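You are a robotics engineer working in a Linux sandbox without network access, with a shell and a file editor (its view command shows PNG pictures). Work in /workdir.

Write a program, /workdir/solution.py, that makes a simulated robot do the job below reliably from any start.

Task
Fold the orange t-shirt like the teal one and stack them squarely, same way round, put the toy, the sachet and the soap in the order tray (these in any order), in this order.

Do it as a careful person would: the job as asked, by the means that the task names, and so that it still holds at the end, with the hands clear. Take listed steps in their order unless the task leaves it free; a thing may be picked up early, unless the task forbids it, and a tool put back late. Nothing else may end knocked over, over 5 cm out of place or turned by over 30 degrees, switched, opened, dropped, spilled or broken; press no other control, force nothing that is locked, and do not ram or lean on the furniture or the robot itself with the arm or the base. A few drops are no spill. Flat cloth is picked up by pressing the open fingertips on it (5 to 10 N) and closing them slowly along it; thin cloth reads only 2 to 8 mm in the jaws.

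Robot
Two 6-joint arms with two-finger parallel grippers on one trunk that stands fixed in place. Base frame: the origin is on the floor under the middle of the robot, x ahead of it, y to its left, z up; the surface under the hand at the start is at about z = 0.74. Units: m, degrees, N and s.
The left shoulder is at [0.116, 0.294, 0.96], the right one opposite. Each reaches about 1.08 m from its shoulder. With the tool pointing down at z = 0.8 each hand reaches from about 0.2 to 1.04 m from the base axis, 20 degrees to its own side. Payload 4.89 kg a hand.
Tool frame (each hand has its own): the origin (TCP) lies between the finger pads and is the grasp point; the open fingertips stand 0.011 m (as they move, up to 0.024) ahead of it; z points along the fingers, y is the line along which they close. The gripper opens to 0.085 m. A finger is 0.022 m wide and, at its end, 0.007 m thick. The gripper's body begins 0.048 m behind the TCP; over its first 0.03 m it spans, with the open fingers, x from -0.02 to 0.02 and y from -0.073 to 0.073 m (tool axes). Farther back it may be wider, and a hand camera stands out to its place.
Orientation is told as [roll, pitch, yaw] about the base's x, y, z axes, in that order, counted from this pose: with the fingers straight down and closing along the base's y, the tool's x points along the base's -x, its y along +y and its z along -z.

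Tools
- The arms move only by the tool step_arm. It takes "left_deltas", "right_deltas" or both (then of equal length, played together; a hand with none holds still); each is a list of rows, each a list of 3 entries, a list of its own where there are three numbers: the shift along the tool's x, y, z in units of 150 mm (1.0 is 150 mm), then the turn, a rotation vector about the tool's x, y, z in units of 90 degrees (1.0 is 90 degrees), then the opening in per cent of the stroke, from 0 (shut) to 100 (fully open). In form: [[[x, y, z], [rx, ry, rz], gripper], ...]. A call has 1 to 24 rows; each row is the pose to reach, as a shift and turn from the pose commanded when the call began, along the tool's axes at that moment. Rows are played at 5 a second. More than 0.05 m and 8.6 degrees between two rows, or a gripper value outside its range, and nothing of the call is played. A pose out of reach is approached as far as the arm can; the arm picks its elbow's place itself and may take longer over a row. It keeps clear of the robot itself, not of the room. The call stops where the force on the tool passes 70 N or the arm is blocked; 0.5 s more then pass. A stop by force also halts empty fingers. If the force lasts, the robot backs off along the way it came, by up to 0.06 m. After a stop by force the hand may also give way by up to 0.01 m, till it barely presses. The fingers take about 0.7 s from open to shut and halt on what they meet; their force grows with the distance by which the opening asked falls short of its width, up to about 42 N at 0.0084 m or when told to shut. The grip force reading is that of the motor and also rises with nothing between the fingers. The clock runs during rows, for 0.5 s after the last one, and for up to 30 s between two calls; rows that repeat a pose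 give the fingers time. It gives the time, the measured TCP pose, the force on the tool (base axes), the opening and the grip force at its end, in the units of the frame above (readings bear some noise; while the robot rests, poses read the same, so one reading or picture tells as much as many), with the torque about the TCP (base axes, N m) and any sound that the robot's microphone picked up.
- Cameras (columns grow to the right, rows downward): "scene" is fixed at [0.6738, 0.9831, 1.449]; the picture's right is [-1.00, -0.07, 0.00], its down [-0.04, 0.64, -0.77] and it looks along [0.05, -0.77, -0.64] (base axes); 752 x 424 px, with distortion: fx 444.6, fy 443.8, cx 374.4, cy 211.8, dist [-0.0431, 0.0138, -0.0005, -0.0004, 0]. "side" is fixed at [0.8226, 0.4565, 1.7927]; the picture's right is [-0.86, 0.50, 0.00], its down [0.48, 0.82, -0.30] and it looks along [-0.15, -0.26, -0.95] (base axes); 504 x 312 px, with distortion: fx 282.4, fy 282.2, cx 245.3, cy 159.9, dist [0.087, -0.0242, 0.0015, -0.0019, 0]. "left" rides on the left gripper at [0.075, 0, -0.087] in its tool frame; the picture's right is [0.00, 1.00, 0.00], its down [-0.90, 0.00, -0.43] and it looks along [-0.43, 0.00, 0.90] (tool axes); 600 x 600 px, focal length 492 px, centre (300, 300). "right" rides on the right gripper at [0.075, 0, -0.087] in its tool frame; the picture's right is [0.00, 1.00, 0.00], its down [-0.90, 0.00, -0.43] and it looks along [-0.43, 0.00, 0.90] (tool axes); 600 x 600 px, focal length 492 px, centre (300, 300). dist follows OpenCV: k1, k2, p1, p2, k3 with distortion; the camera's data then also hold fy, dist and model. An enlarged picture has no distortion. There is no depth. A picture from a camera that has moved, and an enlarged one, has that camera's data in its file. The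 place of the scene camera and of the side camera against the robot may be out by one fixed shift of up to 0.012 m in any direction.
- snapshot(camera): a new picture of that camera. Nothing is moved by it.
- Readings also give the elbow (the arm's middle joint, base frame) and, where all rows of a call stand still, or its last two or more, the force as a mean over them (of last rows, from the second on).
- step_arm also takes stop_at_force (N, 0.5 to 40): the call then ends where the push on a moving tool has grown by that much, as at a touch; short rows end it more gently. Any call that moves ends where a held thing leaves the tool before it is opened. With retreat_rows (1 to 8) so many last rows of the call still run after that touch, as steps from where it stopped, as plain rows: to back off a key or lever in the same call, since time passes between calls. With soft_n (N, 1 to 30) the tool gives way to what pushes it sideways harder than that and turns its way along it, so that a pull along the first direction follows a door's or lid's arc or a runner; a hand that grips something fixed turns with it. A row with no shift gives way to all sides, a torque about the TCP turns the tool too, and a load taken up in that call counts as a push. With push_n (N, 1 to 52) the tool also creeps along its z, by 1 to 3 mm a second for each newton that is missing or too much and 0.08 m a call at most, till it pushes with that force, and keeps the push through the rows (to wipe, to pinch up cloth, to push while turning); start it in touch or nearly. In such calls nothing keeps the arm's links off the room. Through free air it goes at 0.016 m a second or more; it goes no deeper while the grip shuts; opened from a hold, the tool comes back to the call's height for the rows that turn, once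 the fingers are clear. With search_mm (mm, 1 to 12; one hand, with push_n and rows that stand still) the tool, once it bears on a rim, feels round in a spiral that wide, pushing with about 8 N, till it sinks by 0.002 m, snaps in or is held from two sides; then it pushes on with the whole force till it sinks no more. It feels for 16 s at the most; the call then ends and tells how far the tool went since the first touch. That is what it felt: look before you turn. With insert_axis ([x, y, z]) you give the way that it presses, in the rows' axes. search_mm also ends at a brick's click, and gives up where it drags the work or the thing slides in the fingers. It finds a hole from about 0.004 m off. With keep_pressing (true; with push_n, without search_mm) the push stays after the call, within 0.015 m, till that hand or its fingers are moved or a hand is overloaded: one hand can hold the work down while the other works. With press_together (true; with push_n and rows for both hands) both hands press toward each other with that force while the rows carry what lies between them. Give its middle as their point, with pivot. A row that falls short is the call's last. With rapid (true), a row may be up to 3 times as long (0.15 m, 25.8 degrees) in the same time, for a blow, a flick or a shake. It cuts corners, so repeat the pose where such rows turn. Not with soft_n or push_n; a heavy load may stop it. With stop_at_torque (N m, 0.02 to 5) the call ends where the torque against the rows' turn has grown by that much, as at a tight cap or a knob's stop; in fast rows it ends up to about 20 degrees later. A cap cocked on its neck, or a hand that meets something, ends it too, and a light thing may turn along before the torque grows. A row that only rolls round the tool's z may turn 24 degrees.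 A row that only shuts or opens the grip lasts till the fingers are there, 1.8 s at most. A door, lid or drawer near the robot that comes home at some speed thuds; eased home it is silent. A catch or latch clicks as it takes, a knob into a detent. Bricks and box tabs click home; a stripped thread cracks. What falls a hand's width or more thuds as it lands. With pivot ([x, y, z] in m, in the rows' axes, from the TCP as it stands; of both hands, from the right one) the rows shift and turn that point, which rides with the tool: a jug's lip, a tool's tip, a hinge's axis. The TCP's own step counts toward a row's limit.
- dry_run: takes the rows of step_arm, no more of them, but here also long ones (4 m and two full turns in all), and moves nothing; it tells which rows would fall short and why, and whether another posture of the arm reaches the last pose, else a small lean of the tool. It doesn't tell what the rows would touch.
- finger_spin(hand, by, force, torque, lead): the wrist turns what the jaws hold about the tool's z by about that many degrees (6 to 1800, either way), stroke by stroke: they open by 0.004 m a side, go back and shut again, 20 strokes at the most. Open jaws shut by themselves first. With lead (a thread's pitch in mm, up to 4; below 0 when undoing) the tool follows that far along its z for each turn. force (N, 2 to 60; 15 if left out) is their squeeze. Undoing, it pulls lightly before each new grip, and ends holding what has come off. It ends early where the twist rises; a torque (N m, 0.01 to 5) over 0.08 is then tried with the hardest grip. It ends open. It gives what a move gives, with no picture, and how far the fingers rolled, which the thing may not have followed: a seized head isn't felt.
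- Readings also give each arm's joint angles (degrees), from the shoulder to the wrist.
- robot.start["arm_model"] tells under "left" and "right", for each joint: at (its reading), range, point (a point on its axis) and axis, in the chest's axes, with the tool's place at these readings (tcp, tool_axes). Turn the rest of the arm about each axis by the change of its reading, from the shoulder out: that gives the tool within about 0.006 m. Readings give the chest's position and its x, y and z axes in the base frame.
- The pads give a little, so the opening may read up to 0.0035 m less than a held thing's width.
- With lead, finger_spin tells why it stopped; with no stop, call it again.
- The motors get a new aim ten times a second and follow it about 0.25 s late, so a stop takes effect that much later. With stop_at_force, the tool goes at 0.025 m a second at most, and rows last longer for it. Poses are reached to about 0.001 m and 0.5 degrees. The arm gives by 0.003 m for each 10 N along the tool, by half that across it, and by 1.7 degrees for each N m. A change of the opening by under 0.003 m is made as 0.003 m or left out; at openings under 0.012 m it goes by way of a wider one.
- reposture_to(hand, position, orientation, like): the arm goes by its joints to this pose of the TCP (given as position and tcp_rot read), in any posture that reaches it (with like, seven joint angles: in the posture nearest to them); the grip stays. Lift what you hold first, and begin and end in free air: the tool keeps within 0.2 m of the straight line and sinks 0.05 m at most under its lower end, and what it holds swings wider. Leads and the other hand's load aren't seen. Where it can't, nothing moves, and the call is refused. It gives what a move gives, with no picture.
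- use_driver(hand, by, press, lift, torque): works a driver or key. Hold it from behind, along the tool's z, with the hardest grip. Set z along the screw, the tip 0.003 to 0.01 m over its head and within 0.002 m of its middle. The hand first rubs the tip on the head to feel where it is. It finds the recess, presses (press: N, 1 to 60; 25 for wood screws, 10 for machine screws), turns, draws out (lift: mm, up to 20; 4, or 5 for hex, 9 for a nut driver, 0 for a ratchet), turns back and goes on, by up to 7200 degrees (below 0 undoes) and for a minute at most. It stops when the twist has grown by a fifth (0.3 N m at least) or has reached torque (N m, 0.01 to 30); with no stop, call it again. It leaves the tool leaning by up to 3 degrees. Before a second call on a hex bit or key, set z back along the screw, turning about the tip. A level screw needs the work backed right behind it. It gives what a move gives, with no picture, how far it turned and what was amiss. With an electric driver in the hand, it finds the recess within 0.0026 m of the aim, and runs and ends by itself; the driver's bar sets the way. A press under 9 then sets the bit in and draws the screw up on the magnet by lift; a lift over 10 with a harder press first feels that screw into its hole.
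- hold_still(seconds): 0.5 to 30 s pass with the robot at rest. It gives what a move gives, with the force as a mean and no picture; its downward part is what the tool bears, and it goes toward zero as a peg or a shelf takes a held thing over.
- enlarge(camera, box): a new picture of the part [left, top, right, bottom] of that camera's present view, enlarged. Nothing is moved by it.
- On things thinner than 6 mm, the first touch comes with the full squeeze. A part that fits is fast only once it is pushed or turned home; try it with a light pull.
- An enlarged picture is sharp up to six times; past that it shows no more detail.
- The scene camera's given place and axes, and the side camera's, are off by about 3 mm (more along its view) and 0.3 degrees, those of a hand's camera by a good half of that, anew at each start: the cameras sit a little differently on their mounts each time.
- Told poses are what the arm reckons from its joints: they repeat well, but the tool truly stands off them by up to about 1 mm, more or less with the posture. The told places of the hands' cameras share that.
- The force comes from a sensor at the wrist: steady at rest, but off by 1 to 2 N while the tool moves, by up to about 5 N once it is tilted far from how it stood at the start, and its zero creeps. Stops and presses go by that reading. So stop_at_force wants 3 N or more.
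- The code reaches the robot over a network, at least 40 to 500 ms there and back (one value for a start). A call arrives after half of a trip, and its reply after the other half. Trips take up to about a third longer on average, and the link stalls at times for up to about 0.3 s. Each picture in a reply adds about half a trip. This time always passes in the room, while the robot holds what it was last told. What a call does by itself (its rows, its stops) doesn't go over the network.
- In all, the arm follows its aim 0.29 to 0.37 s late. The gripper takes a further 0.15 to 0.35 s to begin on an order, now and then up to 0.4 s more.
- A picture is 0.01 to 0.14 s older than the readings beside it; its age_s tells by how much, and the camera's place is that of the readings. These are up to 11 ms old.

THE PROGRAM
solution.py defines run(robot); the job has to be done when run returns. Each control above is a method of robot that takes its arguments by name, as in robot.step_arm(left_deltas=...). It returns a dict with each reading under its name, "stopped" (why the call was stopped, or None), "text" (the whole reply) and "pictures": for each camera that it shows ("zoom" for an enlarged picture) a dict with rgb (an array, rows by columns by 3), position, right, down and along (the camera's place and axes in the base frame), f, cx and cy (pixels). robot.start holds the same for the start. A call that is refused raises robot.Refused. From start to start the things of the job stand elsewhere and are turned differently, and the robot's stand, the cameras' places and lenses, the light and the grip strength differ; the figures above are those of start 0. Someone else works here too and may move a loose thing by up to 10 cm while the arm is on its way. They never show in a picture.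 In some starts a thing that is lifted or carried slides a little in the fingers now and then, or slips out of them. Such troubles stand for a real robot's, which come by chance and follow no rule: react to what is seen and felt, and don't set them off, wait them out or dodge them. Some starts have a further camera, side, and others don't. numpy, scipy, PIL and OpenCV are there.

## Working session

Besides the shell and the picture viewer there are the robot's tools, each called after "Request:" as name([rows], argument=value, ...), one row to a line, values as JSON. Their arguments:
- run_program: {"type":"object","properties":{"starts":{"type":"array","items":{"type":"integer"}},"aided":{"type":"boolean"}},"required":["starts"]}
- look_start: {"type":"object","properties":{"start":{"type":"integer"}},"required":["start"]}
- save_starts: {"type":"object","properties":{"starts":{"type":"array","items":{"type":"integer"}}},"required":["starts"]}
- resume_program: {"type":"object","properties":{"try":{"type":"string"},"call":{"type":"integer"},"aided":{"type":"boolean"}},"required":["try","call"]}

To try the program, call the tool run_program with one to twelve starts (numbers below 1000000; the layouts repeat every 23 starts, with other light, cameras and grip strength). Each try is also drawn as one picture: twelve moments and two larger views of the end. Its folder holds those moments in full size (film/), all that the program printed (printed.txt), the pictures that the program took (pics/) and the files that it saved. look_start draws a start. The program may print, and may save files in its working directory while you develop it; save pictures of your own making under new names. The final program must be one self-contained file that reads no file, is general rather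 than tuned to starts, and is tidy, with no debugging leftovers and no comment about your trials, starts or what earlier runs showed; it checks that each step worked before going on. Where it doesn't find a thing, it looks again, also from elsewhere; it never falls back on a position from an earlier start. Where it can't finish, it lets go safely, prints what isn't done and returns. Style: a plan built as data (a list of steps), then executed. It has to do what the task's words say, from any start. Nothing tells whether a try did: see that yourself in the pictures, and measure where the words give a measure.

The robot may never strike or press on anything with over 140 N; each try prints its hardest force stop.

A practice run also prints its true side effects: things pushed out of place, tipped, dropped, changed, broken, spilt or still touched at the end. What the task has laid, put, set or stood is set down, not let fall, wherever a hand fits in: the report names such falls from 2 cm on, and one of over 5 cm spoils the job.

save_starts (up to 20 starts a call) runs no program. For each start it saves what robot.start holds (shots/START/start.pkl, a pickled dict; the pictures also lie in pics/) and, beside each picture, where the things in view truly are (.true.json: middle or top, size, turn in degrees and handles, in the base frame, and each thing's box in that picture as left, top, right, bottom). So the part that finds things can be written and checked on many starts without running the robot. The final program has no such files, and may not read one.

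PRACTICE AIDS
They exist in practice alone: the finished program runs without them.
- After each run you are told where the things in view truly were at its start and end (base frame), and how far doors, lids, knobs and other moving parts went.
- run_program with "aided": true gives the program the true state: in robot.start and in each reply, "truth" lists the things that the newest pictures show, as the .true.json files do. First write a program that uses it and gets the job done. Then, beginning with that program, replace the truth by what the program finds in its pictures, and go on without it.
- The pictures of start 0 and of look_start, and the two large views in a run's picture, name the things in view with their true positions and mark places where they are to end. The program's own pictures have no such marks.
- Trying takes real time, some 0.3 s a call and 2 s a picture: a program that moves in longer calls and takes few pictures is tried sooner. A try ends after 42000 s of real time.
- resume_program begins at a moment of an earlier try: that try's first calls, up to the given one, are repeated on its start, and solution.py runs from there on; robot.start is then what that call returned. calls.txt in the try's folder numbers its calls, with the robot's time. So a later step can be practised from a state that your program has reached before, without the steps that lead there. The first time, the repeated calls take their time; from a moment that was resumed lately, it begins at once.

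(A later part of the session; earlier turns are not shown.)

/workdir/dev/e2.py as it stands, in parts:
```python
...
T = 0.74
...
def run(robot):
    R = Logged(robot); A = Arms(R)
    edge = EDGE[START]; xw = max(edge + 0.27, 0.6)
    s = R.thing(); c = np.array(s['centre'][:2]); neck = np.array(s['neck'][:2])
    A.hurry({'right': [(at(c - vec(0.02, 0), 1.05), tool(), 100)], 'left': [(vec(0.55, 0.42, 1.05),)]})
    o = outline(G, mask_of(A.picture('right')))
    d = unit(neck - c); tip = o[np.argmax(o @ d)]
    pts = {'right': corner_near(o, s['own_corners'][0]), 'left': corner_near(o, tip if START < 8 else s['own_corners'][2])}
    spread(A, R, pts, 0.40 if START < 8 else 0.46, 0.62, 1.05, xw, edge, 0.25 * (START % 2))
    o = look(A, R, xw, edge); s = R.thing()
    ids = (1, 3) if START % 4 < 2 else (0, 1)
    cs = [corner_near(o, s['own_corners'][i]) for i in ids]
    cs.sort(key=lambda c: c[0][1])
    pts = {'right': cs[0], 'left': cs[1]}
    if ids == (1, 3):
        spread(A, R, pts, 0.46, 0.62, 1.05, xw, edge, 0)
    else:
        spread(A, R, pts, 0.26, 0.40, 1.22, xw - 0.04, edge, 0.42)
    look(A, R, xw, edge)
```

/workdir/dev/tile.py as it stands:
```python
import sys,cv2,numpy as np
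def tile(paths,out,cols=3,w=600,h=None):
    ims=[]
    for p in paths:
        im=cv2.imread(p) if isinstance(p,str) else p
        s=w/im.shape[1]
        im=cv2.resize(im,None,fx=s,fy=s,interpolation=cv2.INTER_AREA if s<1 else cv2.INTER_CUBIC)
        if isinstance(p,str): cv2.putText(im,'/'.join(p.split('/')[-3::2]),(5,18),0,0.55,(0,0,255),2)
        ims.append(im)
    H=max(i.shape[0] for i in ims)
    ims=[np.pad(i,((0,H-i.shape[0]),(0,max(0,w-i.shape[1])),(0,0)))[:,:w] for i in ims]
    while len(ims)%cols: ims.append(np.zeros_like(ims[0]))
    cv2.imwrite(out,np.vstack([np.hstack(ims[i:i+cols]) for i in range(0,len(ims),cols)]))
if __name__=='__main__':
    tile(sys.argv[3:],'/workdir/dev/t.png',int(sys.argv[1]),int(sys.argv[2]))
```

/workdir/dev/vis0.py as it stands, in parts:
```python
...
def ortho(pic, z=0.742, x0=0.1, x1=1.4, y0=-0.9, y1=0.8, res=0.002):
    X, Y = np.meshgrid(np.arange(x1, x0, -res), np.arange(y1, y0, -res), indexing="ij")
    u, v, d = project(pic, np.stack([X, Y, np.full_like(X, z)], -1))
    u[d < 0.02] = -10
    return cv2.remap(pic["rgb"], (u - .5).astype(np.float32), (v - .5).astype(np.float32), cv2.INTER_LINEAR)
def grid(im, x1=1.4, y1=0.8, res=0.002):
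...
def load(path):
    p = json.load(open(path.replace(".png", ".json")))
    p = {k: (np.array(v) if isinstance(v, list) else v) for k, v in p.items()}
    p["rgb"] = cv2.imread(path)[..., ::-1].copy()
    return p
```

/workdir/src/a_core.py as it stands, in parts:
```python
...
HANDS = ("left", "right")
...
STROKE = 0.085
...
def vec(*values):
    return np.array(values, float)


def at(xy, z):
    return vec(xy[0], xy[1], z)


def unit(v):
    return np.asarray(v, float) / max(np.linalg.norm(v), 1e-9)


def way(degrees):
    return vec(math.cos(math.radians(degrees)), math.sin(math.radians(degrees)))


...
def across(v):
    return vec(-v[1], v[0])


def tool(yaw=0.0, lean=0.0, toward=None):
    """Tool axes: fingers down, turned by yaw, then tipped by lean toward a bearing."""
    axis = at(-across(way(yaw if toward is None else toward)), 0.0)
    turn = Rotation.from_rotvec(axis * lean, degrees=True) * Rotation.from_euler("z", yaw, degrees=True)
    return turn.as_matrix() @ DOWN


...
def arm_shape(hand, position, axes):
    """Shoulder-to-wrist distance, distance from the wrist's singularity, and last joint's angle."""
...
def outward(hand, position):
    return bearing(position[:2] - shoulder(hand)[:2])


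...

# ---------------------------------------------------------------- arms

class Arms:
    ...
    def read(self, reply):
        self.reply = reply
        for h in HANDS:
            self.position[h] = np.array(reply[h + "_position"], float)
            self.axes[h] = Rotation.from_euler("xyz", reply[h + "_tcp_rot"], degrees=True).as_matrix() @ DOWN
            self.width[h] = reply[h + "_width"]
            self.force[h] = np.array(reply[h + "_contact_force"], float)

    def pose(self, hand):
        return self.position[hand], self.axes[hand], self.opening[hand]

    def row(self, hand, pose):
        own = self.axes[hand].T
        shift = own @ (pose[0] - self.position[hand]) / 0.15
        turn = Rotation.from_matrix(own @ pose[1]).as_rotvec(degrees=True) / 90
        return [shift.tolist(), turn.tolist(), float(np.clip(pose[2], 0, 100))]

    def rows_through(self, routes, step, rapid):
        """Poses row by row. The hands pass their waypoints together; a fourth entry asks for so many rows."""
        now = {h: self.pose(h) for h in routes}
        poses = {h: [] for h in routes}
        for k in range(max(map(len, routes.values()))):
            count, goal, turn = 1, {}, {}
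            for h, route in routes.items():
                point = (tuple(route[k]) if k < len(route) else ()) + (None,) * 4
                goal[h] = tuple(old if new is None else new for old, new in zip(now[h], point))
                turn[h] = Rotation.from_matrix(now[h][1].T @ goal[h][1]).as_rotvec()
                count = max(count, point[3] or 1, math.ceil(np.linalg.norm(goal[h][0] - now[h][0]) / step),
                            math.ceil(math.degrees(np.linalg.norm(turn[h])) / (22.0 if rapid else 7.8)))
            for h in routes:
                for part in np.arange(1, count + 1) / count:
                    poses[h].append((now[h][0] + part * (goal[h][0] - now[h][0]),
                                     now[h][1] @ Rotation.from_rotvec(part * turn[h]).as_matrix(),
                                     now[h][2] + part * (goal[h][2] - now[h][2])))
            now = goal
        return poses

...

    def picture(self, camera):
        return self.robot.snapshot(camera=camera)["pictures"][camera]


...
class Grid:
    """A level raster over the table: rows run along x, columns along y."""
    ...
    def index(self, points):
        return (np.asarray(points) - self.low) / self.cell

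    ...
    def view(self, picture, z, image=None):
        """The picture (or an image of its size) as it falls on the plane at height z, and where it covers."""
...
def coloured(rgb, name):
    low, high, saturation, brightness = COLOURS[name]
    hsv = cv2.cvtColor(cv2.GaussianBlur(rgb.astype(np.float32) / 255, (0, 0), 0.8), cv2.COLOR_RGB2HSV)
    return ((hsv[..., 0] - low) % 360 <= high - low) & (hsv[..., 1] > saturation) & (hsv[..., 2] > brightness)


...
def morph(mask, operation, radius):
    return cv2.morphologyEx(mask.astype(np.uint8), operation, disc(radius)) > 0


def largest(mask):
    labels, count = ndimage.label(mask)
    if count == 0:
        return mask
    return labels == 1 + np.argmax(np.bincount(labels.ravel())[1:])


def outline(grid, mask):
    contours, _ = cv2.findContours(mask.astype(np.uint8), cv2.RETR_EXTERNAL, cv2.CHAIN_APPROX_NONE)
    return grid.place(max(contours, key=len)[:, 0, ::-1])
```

View /workdir/dev/t.png

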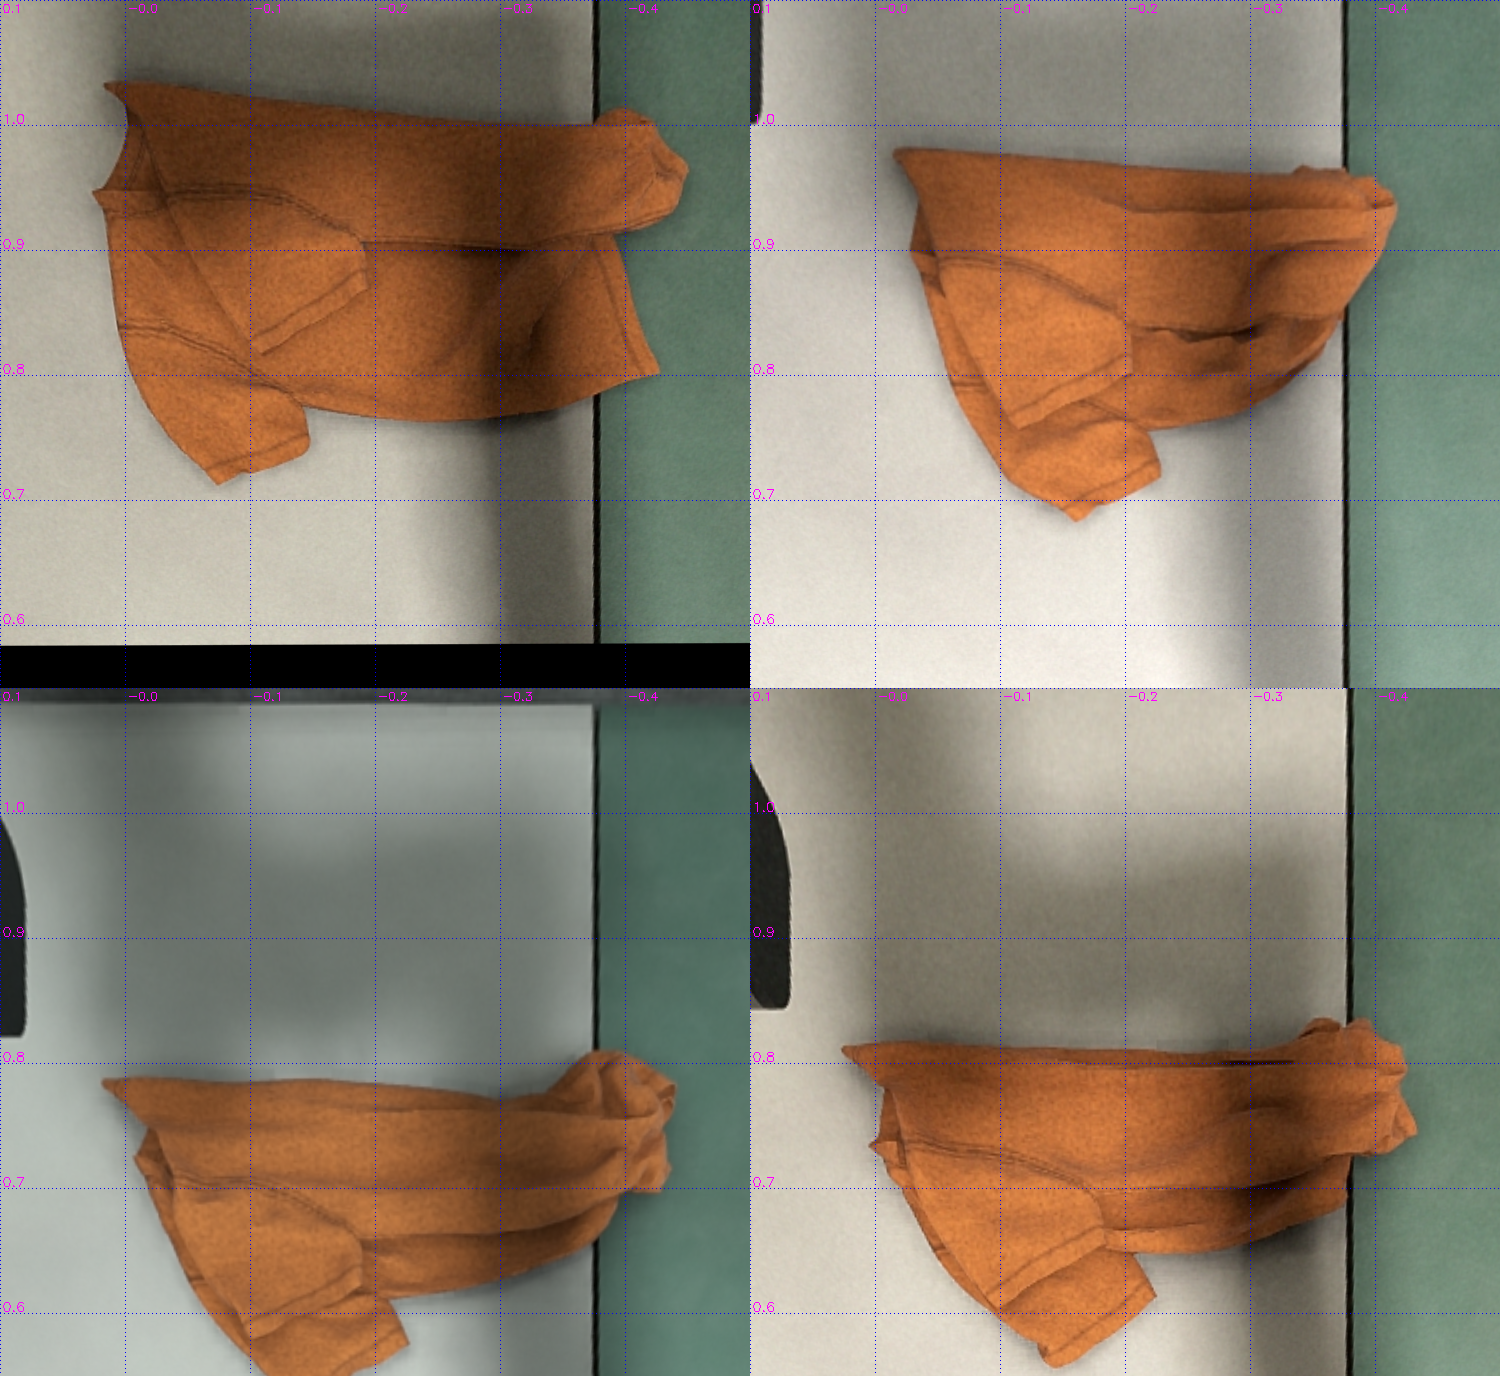

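```bash
cd /workdir; python3 - <<'E'
import sys,glob,json,re; sys.path.insert(0,'dev')
from vis0 import *; from tile import tile
ims=[]
for s in (0,1,3,4,8,10):
    t=None
    for f in glob.glob(f'shots/{s}/pics/*.true.json'):
        for th in json.load(open(f))['things']:
            if 'orange' in th['name']: t=th
    c=np.array(t['centre'][:2])
    x1,y1=c[0]+0.17,c[1]+0.17; res=0.0006
    im=ortho(load(f'runs/004_start{s}/pics/002_right.png'),z=0.745,x0=c[0]-0.17,x1=x1,y0=c[1]-0.17,y1=y1,res=res)[...,::-1].copy()
    for k,p in enumerate(t['own_corners']+[t['neck']]):
        q=(int((y1-p[1])/res),int((x1-p[0])/res)); cv2.circle(im,q,4,(255,0,0),1); cv2.putText(im,f'{k}:{p[2]:.3f}',q,0,0.5,(255,0,0),1)
    ims.append(im)
tile(ims,'dev/t.png',3,566)
E
grep spec runs/004_start{1,3,5,7}/printed.txt
```

```text
runs/004_start1/printed.txt:spec {'right': (array([ 0.69664101, -0.075094  ]), -33.69006752597954), 'left': (array([0.85407722, 0.03663514]), -119.74488129694191)} {'right': 90.0, 'left': -90.00000000000003}
runs/004_start1/printed.txt:spec {'right': (array([ 0.96218929, -0.42808214]), -84.8055710922652), 'left': (array([ 0.73593092, -0.07366091]), -4.763641690726445)} {'right': -89.99999999999999, 'left': -89.99999999999997}
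runs/004_start3/printed.txt:spec {'right': (array([ 0.73656953, -0.08942781]), -21.801409486351986), 'left': (array([0.87798362, 0.03767685]), -113.62937773065681)} {'right': 90.0, 'left': -90.0}
runs/004_start3/printed.txt:    y0, yaws[h] = pick_yaw(h, xy, bearing(d), 90 * SIDE[h]); spec[h] = (xy, y0)
runs/004_start5/printed.txt:spec {'right': (array([ 0.48717009, -0.09505153]), -48.81407483429035), 'left': (array([ 0.67463557, -0.05680369]), -140.19442890773485)} {'right': 90.0, 'left': -90.00000000000003}
runs/004_start5/printed.txt:spec {'right': (array([ 0.71438464, -0.41453075]), 34.992020198558464), 'left': (array([ 0.544, -0.148]), 0.0)} {'right': 90.0, 'left': -90.0}
runs/004_start7/printed.txt:spec {'right': (array([ 0.50627623, -0.17612277]), -23.96248897457815), 'left': (array([ 0.64398362, -0.04032315]), -113.62937773065681)} {'right': 90.0, 'left': -90.0}
runs/004_start7/printed.txt:    y0, yaws[h] = pick_yaw(h, xy, bearing(d), 90 * SIDE[h]); spec[h] = (xy, y0)
```

View /workdir/dev/t.png

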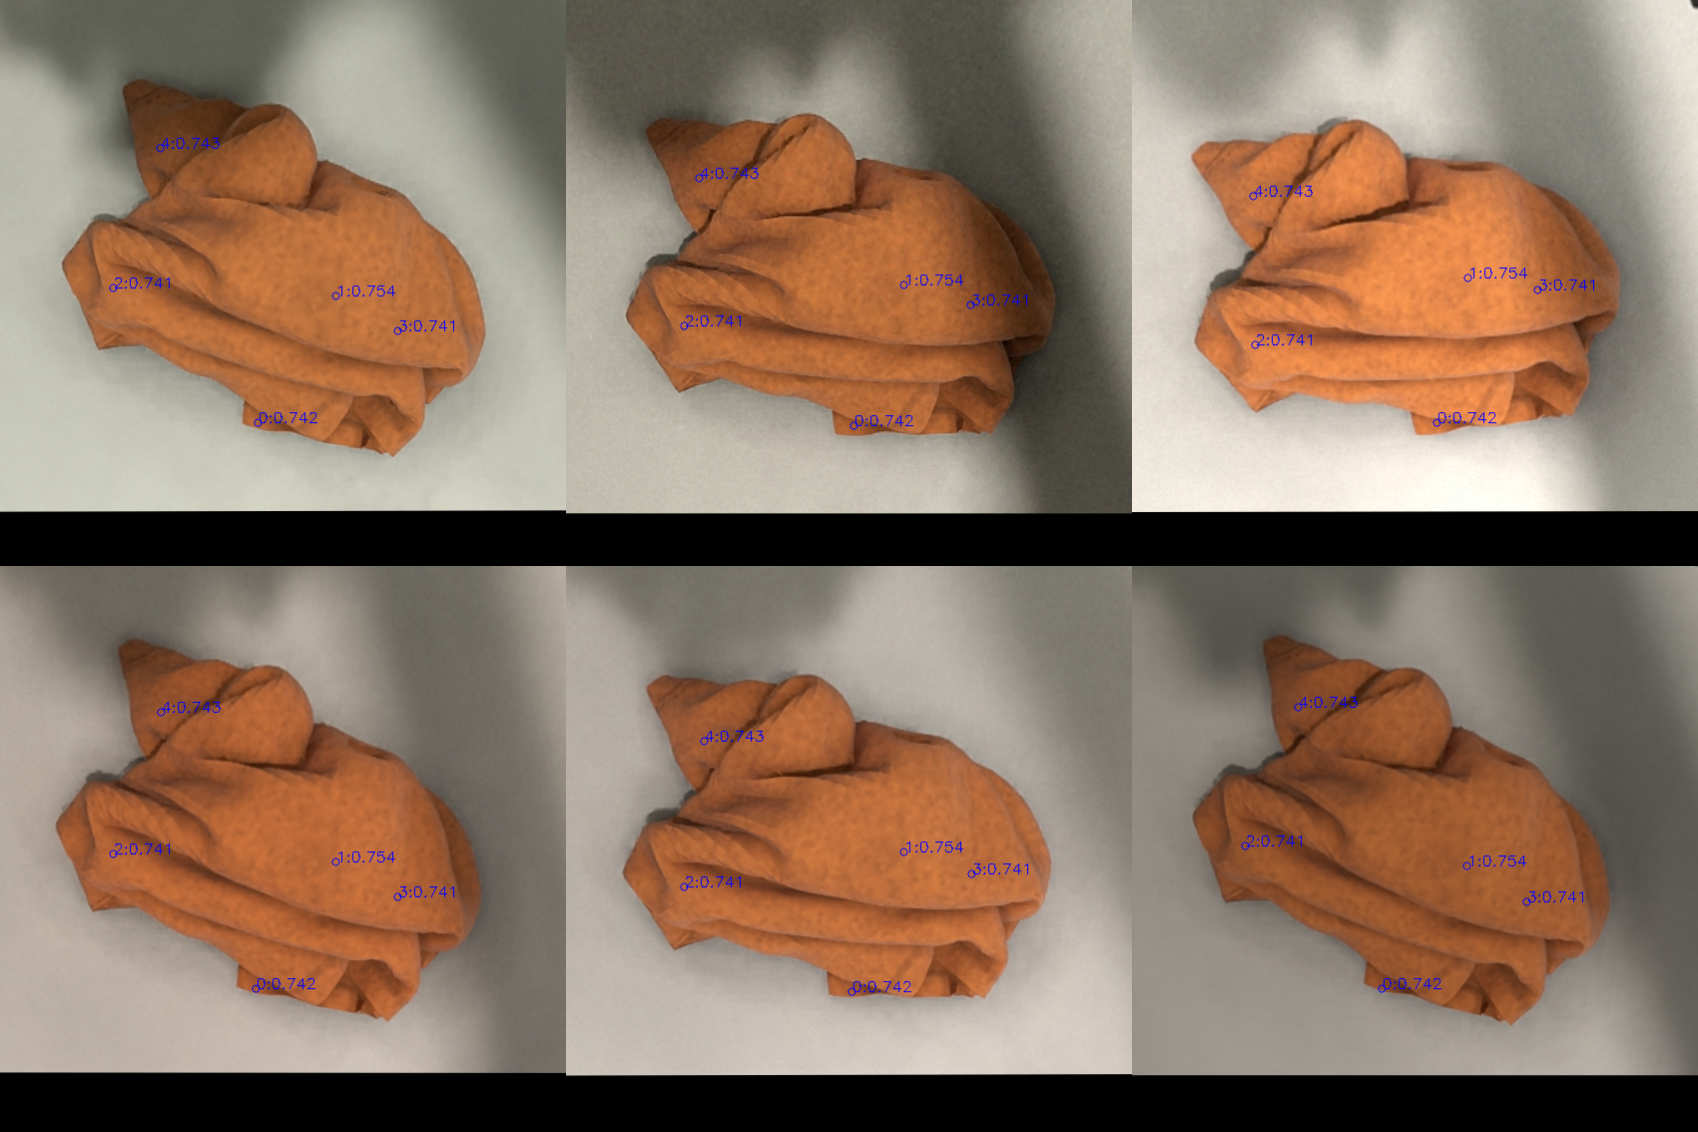

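```bash
cd /workdir; cat > src/b_cloth.py <<'E'


# ---------------------------------------------------------------- cloth in pictures

class Tip:
    """A pointed corner of the cloth's outline."""

    def __init__(self, point, out, angle, quality, index):
        self.point, self.out, self.angle, self.quality, self.index = point, out, angle, quality, index


class Cloth:
    """The shirt as one picture shows it, drawn on a level raster."""

    STEP = 0.002

    def __init__(self, picture, grid, z):
        self.grid = grid
        self.rgb, self.seen = grid.view(picture, z)
        share, _ = grid.view(picture, z, coloured(picture["rgb"], "orange").astype(np.float32))
        self.plain = largest(morph(share > 0.5, cv2.MORPH_OPEN, 0.002 / grid.cell))
        self.mask = ndimage.binary_fill_holes(morph(self.plain, cv2.MORPH_CLOSE, 0.002 / grid.cell))
        self.area = self.mask.sum() * grid.cell ** 2
        self.rim = self.even_rim() if self.area > 2e-4 else None

    def even_rim(self):
        """The outline, counter-clockwise and evenly spaced."""
        rim = ndimage.gaussian_filter1d(outline(self.grid, self.mask), 1.5, axis=0, mode="wrap")
        if cv2.contourArea(rim.astype(np.float32), oriented=True) < 0:
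            rim = rim[::-1]
        rim = np.vstack([rim, rim[:1]])
        run = np.concatenate([[0], np.cumsum(np.linalg.norm(np.diff(rim, axis=0), axis=1))])
        return np.stack([np.interp(np.arange(0, run[-1], self.STEP), run, c) for c in rim.T], 1)

    def creases(self):
        """How steeply the shading changes, per centimetre, inside the cloth."""
        inside = morph(self.plain, cv2.MORPH_ERODE, 0.003 / self.grid.cell).astype(np.float32)
        sigma = 0.003 / self.grid.cell
        shade = np.log(self.rgb[..., 0].astype(np.float32) + 8)
        shade = cv2.GaussianBlur(shade * inside, (0, 0), sigma) / (cv2.GaussianBlur(inside, (0, 0), sigma) + 1e-6)
        return np.hypot(*np.gradient(shade)) * 0.01 / self.grid.cell, inside > 0

    def tips(self, arm=10):
        """Corners of the outline; crisp corners of smooth cloth get the best quality."""
        rim, count = self.rim, len(self.rim)
        ahead, behind = np.roll(rim, -arm, 0) - rim, np.roll(rim, arm, 0) - rim
        angle = np.degrees(np.arctan2(ahead[:, 0] * behind[:, 1] - ahead[:, 1] * behind[:, 0],
                                      np.sum(ahead * behind, 1))) % 360
        steep, inside = self.creases()
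        found = []
        for i in np.flatnonzero((angle == ndimage.minimum_filter1d(angle, 2 * arm + 1, mode="wrap")) & (angle < 135)):
            sides = [rim[(i + s * np.arange(2, arm + 1)) % count] for s in (1, -1)]
            ways = [unit(side[-1] - side[0]) for side in sides]
            opening = math.degrees(math.acos(np.clip(ways[0] @ ways[1], -1, 1)))
            out = -unit(unit(ahead[i]) + unit(behind[i]))
            close = rim[(i + np.arange(-3, 4)) % count]
            point = close[np.argmax(close @ out)]
            near = inside & (np.linalg.norm(self.grid.xy - (point - 0.01 * out), axis=2) < 0.022)
            rough = np.sqrt(np.mean(steep[near] ** 2)) if near.any() else 1.0
            quality = np.clip((135 - opening) / 40, 0, 1) * np.clip(1.25 - 4 * rough, 0.15, 1)
            tip = Tip(point, out, opening, quality, i)
            tip.rough = rough
            found.append(tip)
        return found
E
cat > dev/vt.py <<'E'
import sys,glob,json,re,pickle; sys.path.insert(0,'/workdir/dev')
import numpy as np, cv2
from vis0 import load
from tile import tile
exec(''.join(open(f).read() for f in sorted(glob.glob('/workdir/src/[a-y]_*.py'))))
def show(c, size=0.6, centre=None, px=450):
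    g=c.grid; centre = (c.rim.min(0)+c.rim.max(0))/2 if centre is None else centre
    s=px/size
    to=lambda p:(int(round(px/2-(p[1]-centre[1])*s)),int(round(px/2-(p[0]-centre[0])*s)))
    rr,cc=np.indices((px,px)).astype(np.float32)
    X=centre[0]+(px/2-rr)/s; Y=centre[1]+(px/2-cc)/s
    im=cv2.remap(c.rgb,((Y-g.low[1])/g.cell).astype(np.float32),((X-g.low[0])/g.cell).astype(np.float32),cv2.INTER_LINEAR)[...,::-1].copy()
    return im,to
def text(im,t,q,col=(255,0,0),s=0.4): cv2.putText(im,t,q,0,s,col,1,cv2.LINE_AA)
E
cat > dev/t1.py <<'E'
exec(open('/workdir/dev/vt.py').read())
G=Grid((0.2,-0.75),(1.2,0.3),0.001)
ims=[]
for s,n in [(0,2),(1,2),(2,2),(5,2),(6,2),(7,2),(9,2),(11,2),(1,13),(3,11),(5,13),(7,14)]:
    c=Cloth(load(f'runs/004_start{s}/pics/{n:03d}_right.png'),G,0.743)
    im,to=show(c,0.36 if n==2 else 0.6)
    for t in c.tips():
        cv2.line(im,to(t.point),to(t.point+0.015*t.out),(255,0,0),1)
        text(im,f'{t.angle:.0f} {t.rough:.2f} q{t.quality:.2f}',to(t.point+0.02*t.out+vec(0,0.03)))
    ims.append(im)
tile(ims,'dev/t.png',4,450)
E
time python3 dev/t1.py
```

```text
real	0m7.607s
user	0m6.352s
sys	0m1.101s
```

View /workdir/dev/t.png

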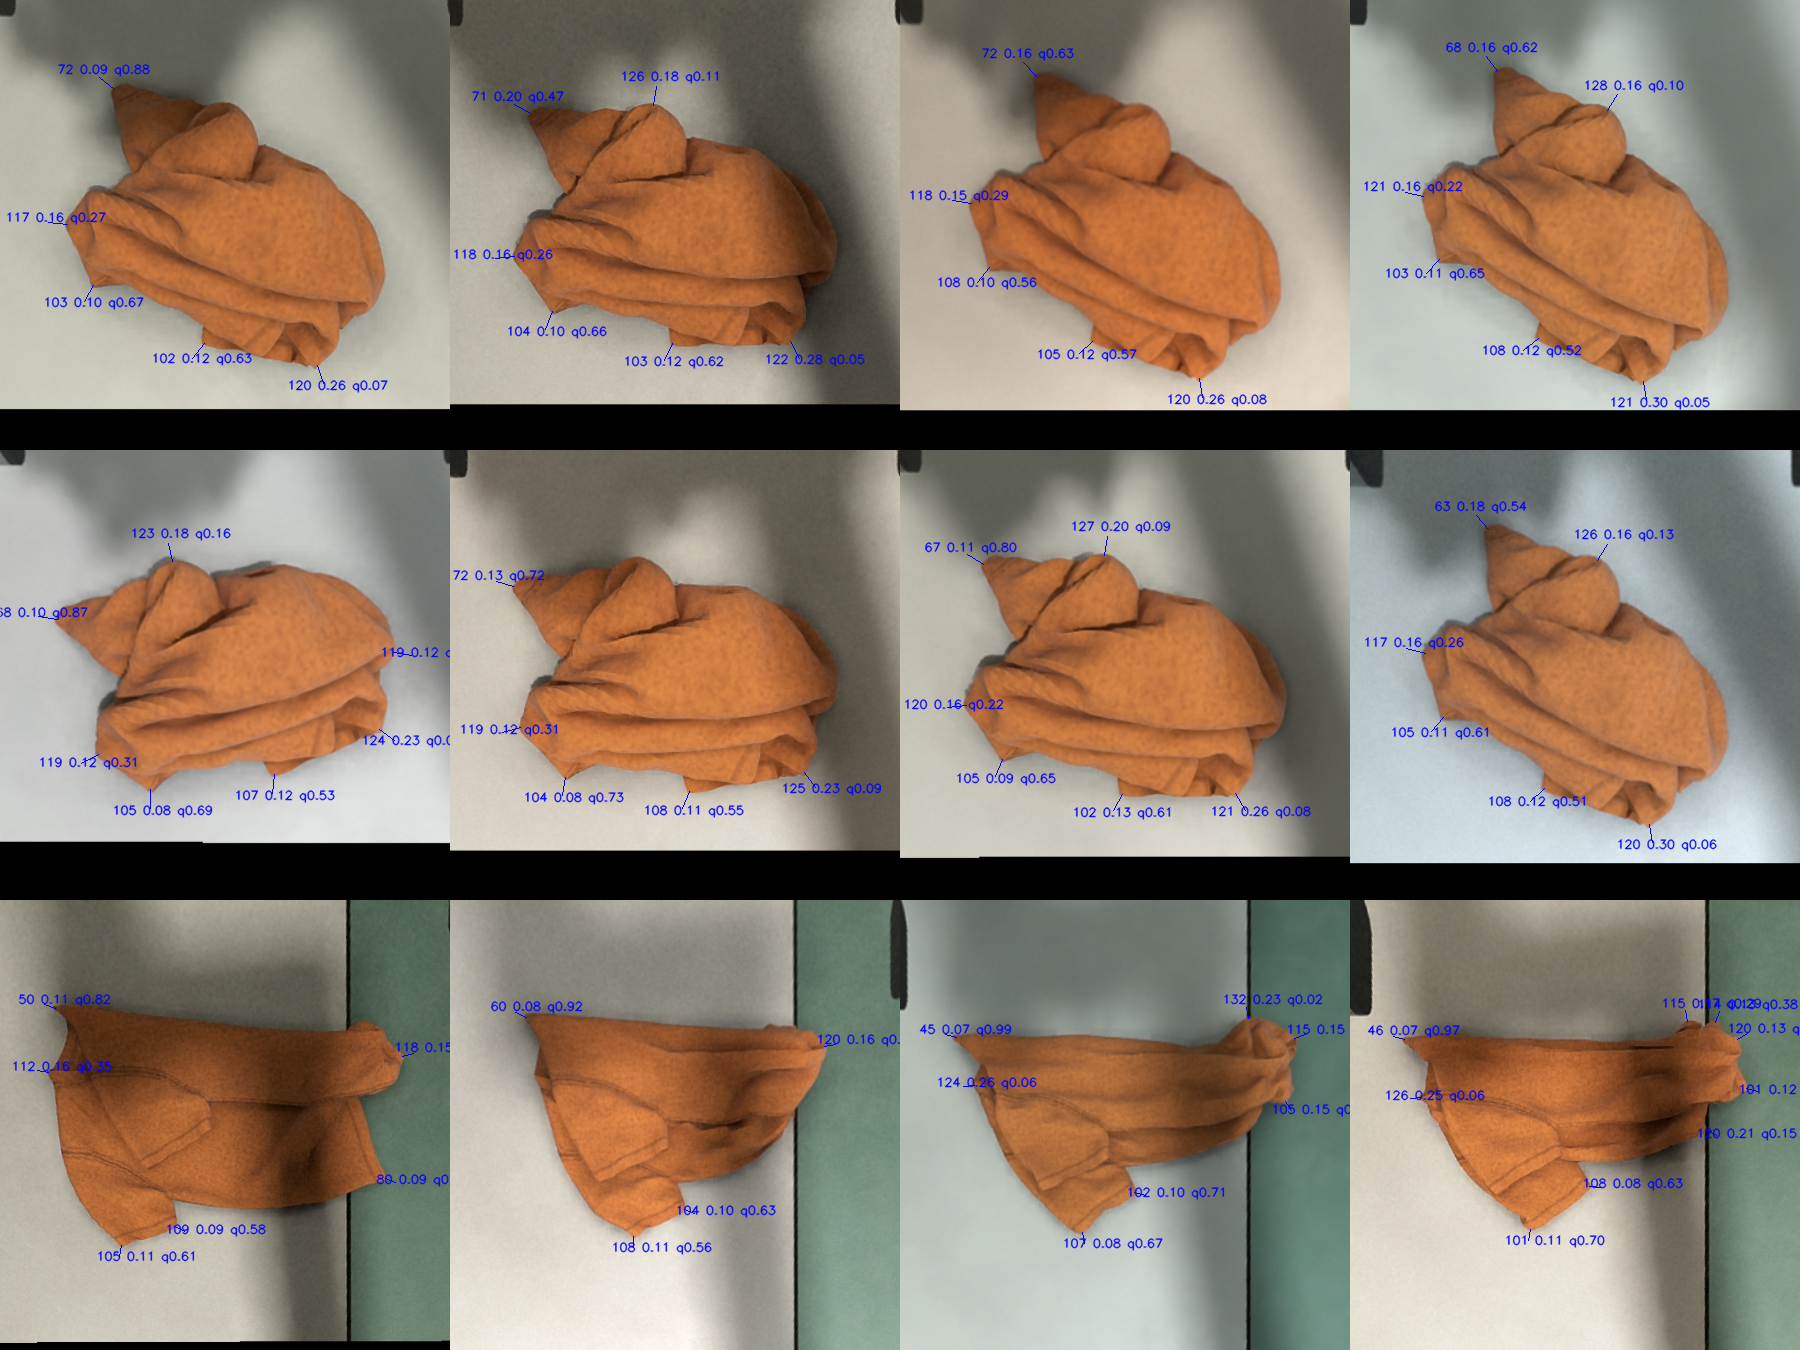

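```bash
cd /workdir; python3 - <<'E'
import pickle,json
s=pickle.load(open('shots/0/start.pkl','rb'))
print(s.keys())
for h in ('left','right'):
    m=s['arm_model'][h]
    print(h, m if not isinstance(m,dict) else {k:(v if k!='joints' else [(j['at'],j['range']) for j in v]) for k,v in m.items()})
E
sed -n 1,30p runs/004_start1/printed.txt | cut -c1-330
```

```text
dict_keys(['stopped', 'text', 't', 'left_position', 'left_tcp_rot', 'left_contact_force', 'left_wrist_torque', 'left_width', 'left_grasp_force', 'left_joint angles', 'left_elbow', 'right_position', 'right_tcp_rot', 'right_contact_force', 'right_wrist_torque', 'right_width', 'right_grasp_force', 'right_joint angles', 'right_elbow', 'chest position', 'chest axes', 'pictures', 'arm_model'])
left {'at': [-23.74, -9.37, 0.0, 116.29, 106.94, 90.0, -23.73], 'range': [[-170.0, 170.0], [-95.0, 112.0], [0.0, 0.0], [2.0, 164.0], [-66.0, 273.0], [-170.0, 170.0], [-175.0, 175.0]], 'point': [[0.06, 0.42, 0.0], [0.1156, 0.2937, 0.0], [0.1156, 0.2937, 0.0], [-0.0005, 0.3857, 0.4193], [0.3428, 0.5367, 0.3053], [0.3939, 0.4205, 0.3053], [0.4855, 0.4608, 0.2053]], 'axis': [[0.0, 0.0, -1.0], [-0.4027, 0.9153, 0.0], [0.0, 0.0, 0.0], [-0.4027, 0.9153, 0.0], [0.4027, -0.9153, 0.0], [0.9153, 0.4027, 0.0004], [-0.0004, -0.0001, 1.0]], 'slides': [False, False, False, False, False, False, False], 'tcp': [0.4855, 0.4608, 0.0633], 'tool_axes': [[-1.0, -0.0003, -0.0004], [-0.0003, 1.0, 0.0001], [0.0004, 0.0001, -1.0]]}
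right {'at': [27.66, 19.8, 0.0, 74.97, 94.71, 90.02, 27.57], 'range': [[-170.0, 170.0], [-95.0, 112.0], [0.0, 0.0], [2.0, 164.0], [-66.0, 273.0], [-170.0, 170.0], [-175.0, 175.0]], 'point': [[0.06, -0.42, 0.0], [-0.0041, -0.2978, 0.0], [-0.0041, -0.2978, 0.0], [0.1843, -0.347, 0.3999], [0.5303, -0.1656, 0.3672], [0.4713, -0.0531, 0.3672], [0.5598, -0.0068, 0.2671]], 'axis': [[0.0, 0.0, 1.0], [-0.4643, 0.8857, 0.0], [0.0, 0.0, 0.0], [-0.4643, 0.8857, 0.0], [0.4643, -0.8857, 0.0], [-0.8857, -0.4643, 0.0011], [-0.0008, -0.0009, -1.0]], 'slides': [False, False, False, False, False, False, False], 'tcp': [0.5597, -0.0069, 0.1251], 'tool_axes': [[-1.0, -0.0017, 0.0008], [-0.0017, 1.0, -0.0009], [-0.0008, -0.0009, -1.0]]}
[1] 2r t=1.2 real=2 l [0.5498,0.4196,1.0508] [-0.1,0.0,0.0] F[0.1,-0.4,-0.1] w0.0852 g0.1 | r [0.7487,-0.0673,1.0502] [-0.2,0.1,0.0] F[-0.3,-0.6,0.5] w0.0852 g0.0  
[2] snapshot {'camera': 'right'} real=2
spec {'right': (array([ 0.69664101, -0.075094  ]), -33.69006752597954), 'left': (array([0.85407722, 0.03663514]), -119.74488129694191)} {'right': 90.0, 'left': -90.00000000000003}
[3] 7r t=3.7 real=5 l [0.8539,0.0368,0.8324] [-0.3,0.1,-119.9] F[-0.1,0.1,0.1] w0.0428 g0.1 | r [0.698,-0.0736,0.8333] [0.2,0.0,-33.8] F[0.1,-0.3,0.2] w0.0432 g0.1  
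[4] 4r t=10.5 real=411 l [0.8538,0.037,0.7642] [0.2,0.1,-119.8] F[0.1,-0.5,1.9] w0.0044 g11.6 | r [0.6984,-0.0742,0.7707] [0.8,-0.7,-33.6] F[1.4,1.1,13.7] w0.0036 g43.9  
[5] 19r t=15.1 real=166 l [0.7422,-0.0009,1.0493] [-0.4,0.4,-89.8] F[-0.3,-1.4,-1.2] w0.004 g11.1 | r [0.7428,-0.4008,1.0433] [1.0,0.1,90.0] F[-0.4,1.0,-0.2] w0.0028 g44.3  
[6] 1r t=16.1 real=30 l [0.7395,0.0127,1.0503] [-0.1,-0.3,-89.9] F[-0.5,-2.9,-0.8] w0.004 g11.1 | r [0.7398,-0.4114,1.0492] [-0.1,-0.2,89.9] F[-0.4,2.6,-0.1] w0.0028 g43.3  
[7] snapshot {'camera': 'scene'} real=8
   TRUTH [[0.774, -0.42, 0.8], [0.772, -0.429, 0.95], [0.707, -0.098, 0.865], [0.74, -0.06, 0.744]] neck [0.737, -0.004, 1.019] open 0.13 top 1.052
[8] 10r t=19.8 real=107 l [0.9913,0.0052,0.7761] [28.1,-11.7,-93.1] F[0.9,-0.2,1.6] w0.034 g0.1 | r [0.99,-0.4083,0.7754] [-5.0,0.1,90.0] F[0.1,-0.1,0.3] w0.0336 g0.0  
[9] 7r t=23.0 real=33 l [0.55,0.2514,1.05] [0.0,-0.1,-0.1] F[0.3,-1.0,0.0] w0.0852 g0.0 | r [0.6808,-0.2208,1.3296] [1.5,-4.8,0.1] F[0.0,-0.1,0.3] w0.0852 g0.1  
[10] snapshot {'camera': 'right'} real=2
   TRUTH [[0.809, -0.421, 0.742], [0.954, -0.429, 0.742], [0.822, -0.102, 0.754], [0.742, -0.072, 0.741]] neck [0.996, -0.002, 0.742] open 0.58 top 0.775
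spec {'right': (array([ 0.96218929, -0.42808214]), -84.8055710922652), 'left': (array([ 0.73593092, -0.07366091]), -4.763641690726445)} {'right': -89.99999999999999, 'left': -89.99999999999997}
[11] 7r t=26.6 real=5 l [0.7361,-0.074,0.8332] [0.0,0.1,-4.6] F[-0.1,0.1,-0.4] w0.0432 g0.1 | r [0.9602,-0.4279,0.8336] [-0.2,-0.1,-85.0] F[0.3,-0.3,0.1] w0.0428 g0.1  
[12] 4r t=33.4 real=240 l [0.7365,-0.0732,0.766] [-0.2,-0.2,-4.6] F[-0.2,0.5,3.6] w0.004 g12.7 | r [0.962,-0.4283,0.7678] [0.0,0.2,-84.9] F[-2.0,-0.1,6.9] w0.0048 g7.6  
[13] 14r t=37.0 real=118 l [0.841,0.0285,1.0479] [6.3,-3.2,-90.2] F[0.4,-0.8,-0.6] w0.0036 g11.3 | r [0.8408,-0.429,1.0457] [0.0,-0.1,-90.1] F[-0.2,-0.6,-0.4] w0.004 g4.2  
[14] 1r t=38.3 real=30 l [0.8402,0.0426,1.05] [4.5,-2.2,-90.1] F[0.0,-0.5,-0.1] w0.0036 g11.2 | r [0.8398,-0.4421,1.05] [-0.1,0.0,-90.0] F[-0.1,0.9,-0.1] w0.004 g4.7  
[15] 1r t=39.3 real=23 l [0.8403,0.0546,1.0495] [4.5,-2.2,-90.1] F[-0.1,-1.3,-0.4] w0.0036 g11.5 | r [0.8401,-0.4551,1.0507] [-0.1,0.0,-90.0] F[-0.3,1.3,-0.2] w0.004 g4.2  
[16] 1r t=40.3 real=25 l [0.8397,0.0673,1.0504] [4.6,-1.8,-90.1] F[0.3,-2.7,-0.2] w0.0036 g11.5 | r [0.8398,-0.4672,1.0492] [-0.1,0.0,-90.0] F[0.0,2.0,0.1] w0.004 g4.4  
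[17] 1r t=41.9 real=42 l [0.8399,0.08,1.0497] [2.5,-1.3,-90.0] F[0.1,-4.1,-0.3] w0.0036 g11.4 | r [0.84,-0.4789,1.0499] [0.0,0.1,-90.0] F[-0.2,3.7,0.2] w0.0028 g43.6  
[18] snapshot {'camera': 'scene'} real=7
   TRUTH [[0.831, -0.238, 0.84], [0.847, -0.482, 1.017], [0.888, -0.342, 0.757], [0.84, 0.071, 1.033]] neck [0.865, -0.077, 0.812] open 0.17 top 1.044
[19] 7r t=45.0 real=149 l [0.84,0.0754,0.7755] [-0.1,0.3,-89.9] F[-0.3,0.6,0.4] w0.0344 g0.0 | r [0.841,-0.4763,0.7761] [0.3,0.0,-90.0] F[-0.2,-0.1,0.2] w0.034 g0.0  
[20] 7r t=48.1 real=15 l [0.5516,0.2507,1.0494] [0.1,0.1,-0.2] F[0.4,-0.6,-0.3] w0.0852 g0.1 | r [0.6803,-0.2188,1.3288] [1.5,-4.5,0.0] F[-0.3,-0.6,0.4] w0.0852 g0.1  
[21] snapshot {'camera': 'right'} real=2
   TRUTH [[0.836, -0.243, 0.742], [0.83, -0.452, 0.742], [0.885, -0.336, 0.741], [0.834, 0.056, 0.759]] neck [0.888, -0.085, 0.742] open 0.31 top 0.791
```

```bash
cd /workdir; python3 - <<'E'
s=open('src/a_core.py').read()
old=s[s.index("    def rows_through(self"):s.index("    def picture(self")]
new='''    def rows_through(self, routes, step, swing):
        """Poses row by row. The hands pass their waypoints together; a fourth entry asks for so many rows."""
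        now = {h: self.pose(h) for h in routes}
        poses = {h: [] for h in routes}
        for k in range(max(map(len, routes.values()))):
            count, goal, turn = 1, {}, {}
            for h, route in routes.items():
                point = (tuple(route[k]) if k < len(route) else ()) + (None,) * 4
                goal[h] = tuple(old if new is None else new for old, new in zip(now[h], point))
                turn[h] = wrist_turn(h, now[h], goal[h])
                count = max(count, point[3] or 1, math.ceil(np.linalg.norm(goal[h][0] - now[h][0]) / step),
                            math.ceil(math.degrees(np.linalg.norm(turn[h])) / swing))
            for h in routes:
                for part in np.arange(1, count + 1) / count:
                    poses[h].append((now[h][0] + part * (goal[h][0] - now[h][0]),
                                     now[h][1] @ Rotation.from_rotvec(part * turn[h]).as_matrix(),
                                     now[h][2] + part * (goal[h][2] - now[h][2])))
            now = goal
        return poses

    def move(self, routes, step=0.046, swing=7.8, **options):
        """Plays the routes; returns why the robot stopped early, or None."""
        poses = self.rows_through(routes, step, swing)
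        if step > 0.046 or swing > 7.8:
            options["rapid"] = True
        total = len(next(iter(poses.values())))
        size = math.ceil(total / math.ceil(total / 24))
        for first in range(0, total, size):
            part = {h: rows[first:first + size] for h, rows in poses.items()}
            deltas = {h + "_deltas": [self.row(h, pose) for pose in rows] for h, rows in part.items()}
            self.read(self.robot.step_arm(**deltas, **options))
            if self.reply["stopped"]:
                return self.reply["stopped"]
            for h, rows in part.items():
                self.opening[h] = rows[-1][2]
            if any(np.linalg.norm(self.position[h] - rows[-1][0]) > 0.035 for h, rows in part.items()):
                return "the arm fell short"
        return None

    def hurry(self, routes):
        """Moves empty hands quickly through free air."""
        return self.move(routes, step=0.10, swing=22.0)

'''
s=s.replace(old,new)
s=s.replace('''# ---------------------------------------------------------------- arms
''','''def wrist_turn(hand, start, goal):
    """Rotation vector from one pose to another, the way round that the wrist allows."""
    turn = Rotation.from_matrix(start[1].T @ goal[1]).as_rotvec()
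    roll = arm_shape(hand, goal[0], goal[1])[2] - arm_shape(hand, start[0], start[1])[2]
    if abs(turn[2]) > 0.5 and abs(roll + math.degrees(turn[2])) > 180:
        return turn - 2 * math.pi * unit(turn)
    return turn


def bulk(hand, position, axes, opening):
    """Balls (centres, radii) that cover a gripper, its camera and its wrist."""
    half = STROKE * opening / 200
    balls = np.array([(0, s * y, z, r) for s in (1, -1) for y, z, r in
                      ((half + 0.004, 0.008, 0.014), (half + 0.02, -0.028, 0.02), (0.05, -0.063, 0.026))] +
                     [(0, 0, -0.1, 0.046), (0, 0, -0.15, 0.046), (0, 0, -0.2, 0.05), (0, 0, -0.25, 0.06),
                      (0.075, 0.02, -0.1, 0.03), (0.075, -0.02, -0.1, 0.03)])
    centres = position + balls[:, :3] @ axes.T
    link = unit(np.cross(axes[:, 2], at(across(way(outward(hand, centres[9]))), 0.0)))
    return np.vstack([centres, centres[9] - 0.1 * link]), np.append(balls[:, 3], 0.065)


def gap_between(left, right):
    """Free distance between the two hands at these poses."""
    (a, a_radius), (b, b_radius) = bulk("left", *left), bulk("right", *right)
    return np.min(np.linalg.norm(a[:, None] - b, axis=2) - a_radius[:, None] - b_radius)


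# ---------------------------------------------------------------- arms
''')
s=s.replace('''    contours, _ = cv2.findContours(mask.astype(np.uint8), cv2.RETR_EXTERNAL, cv2.CHAIN_APPROX_NONE)
''','''    contours, _ = cv2.findContours(mask.astype(np.uint8), cv2.RETR_EXTERNAL, cv2.CHAIN_APPROX_NONE)
''')
open('src/a_core.py','w').write(s)
E
python3 - <<'E'
exec(open('/workdir/dev/vt.py').read())
for h in HANDS:
    p=vec(0.6,0,0.9)
    a,b=tool(10),tool(50)
    print(h,arm_shape(h,p,a)[2],arm_shape(h,p,b)[2],np.degrees(Rotation.from_matrix(a.T@b).as_rotvec()), np.degrees(wrist_turn(h,(p,tool(120)),(p,tool(-120)))),np.degrees(wrist_turn(h,(p,tool(60)),(p,tool(-100)))))
print(gap_between((vec(.7,.065,.8),tool(0),50),(vec(.7,-.065,.8),tool(0),50)),gap_between((vec(.7,.1,.8),tool(45),50),(vec(.7,-.1,.8),tool(-45),50)),gap_between((vec(.7,.1,.8),tool(-45),50),(vec(.7,-.1,.8),tool(45),50)))
print(gap_between((vec(.6,-.3,.8),tool(-45),50),(vec(.8,-.3,.8),tool(45),50)),gap_between((vec(.8,.1,.8),tool(45),50),(vec(.6,.1,.8),tool(-45),50)))
E
```

```text
left -36.57906503892368 -76.57906503892369 [  0.   0. -40.] [  -0.   -0. -120.] [   0.    0. -200.]
right 16.579065038923687 -23.42093496107632 [  0.   0. -40.] [  -0.   -0. -120.] [   0.    0. -200.]
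-0.022 0.005649711574555988 0.07728932188134527
-0.022453518392406044 -0.009736308572064575
```

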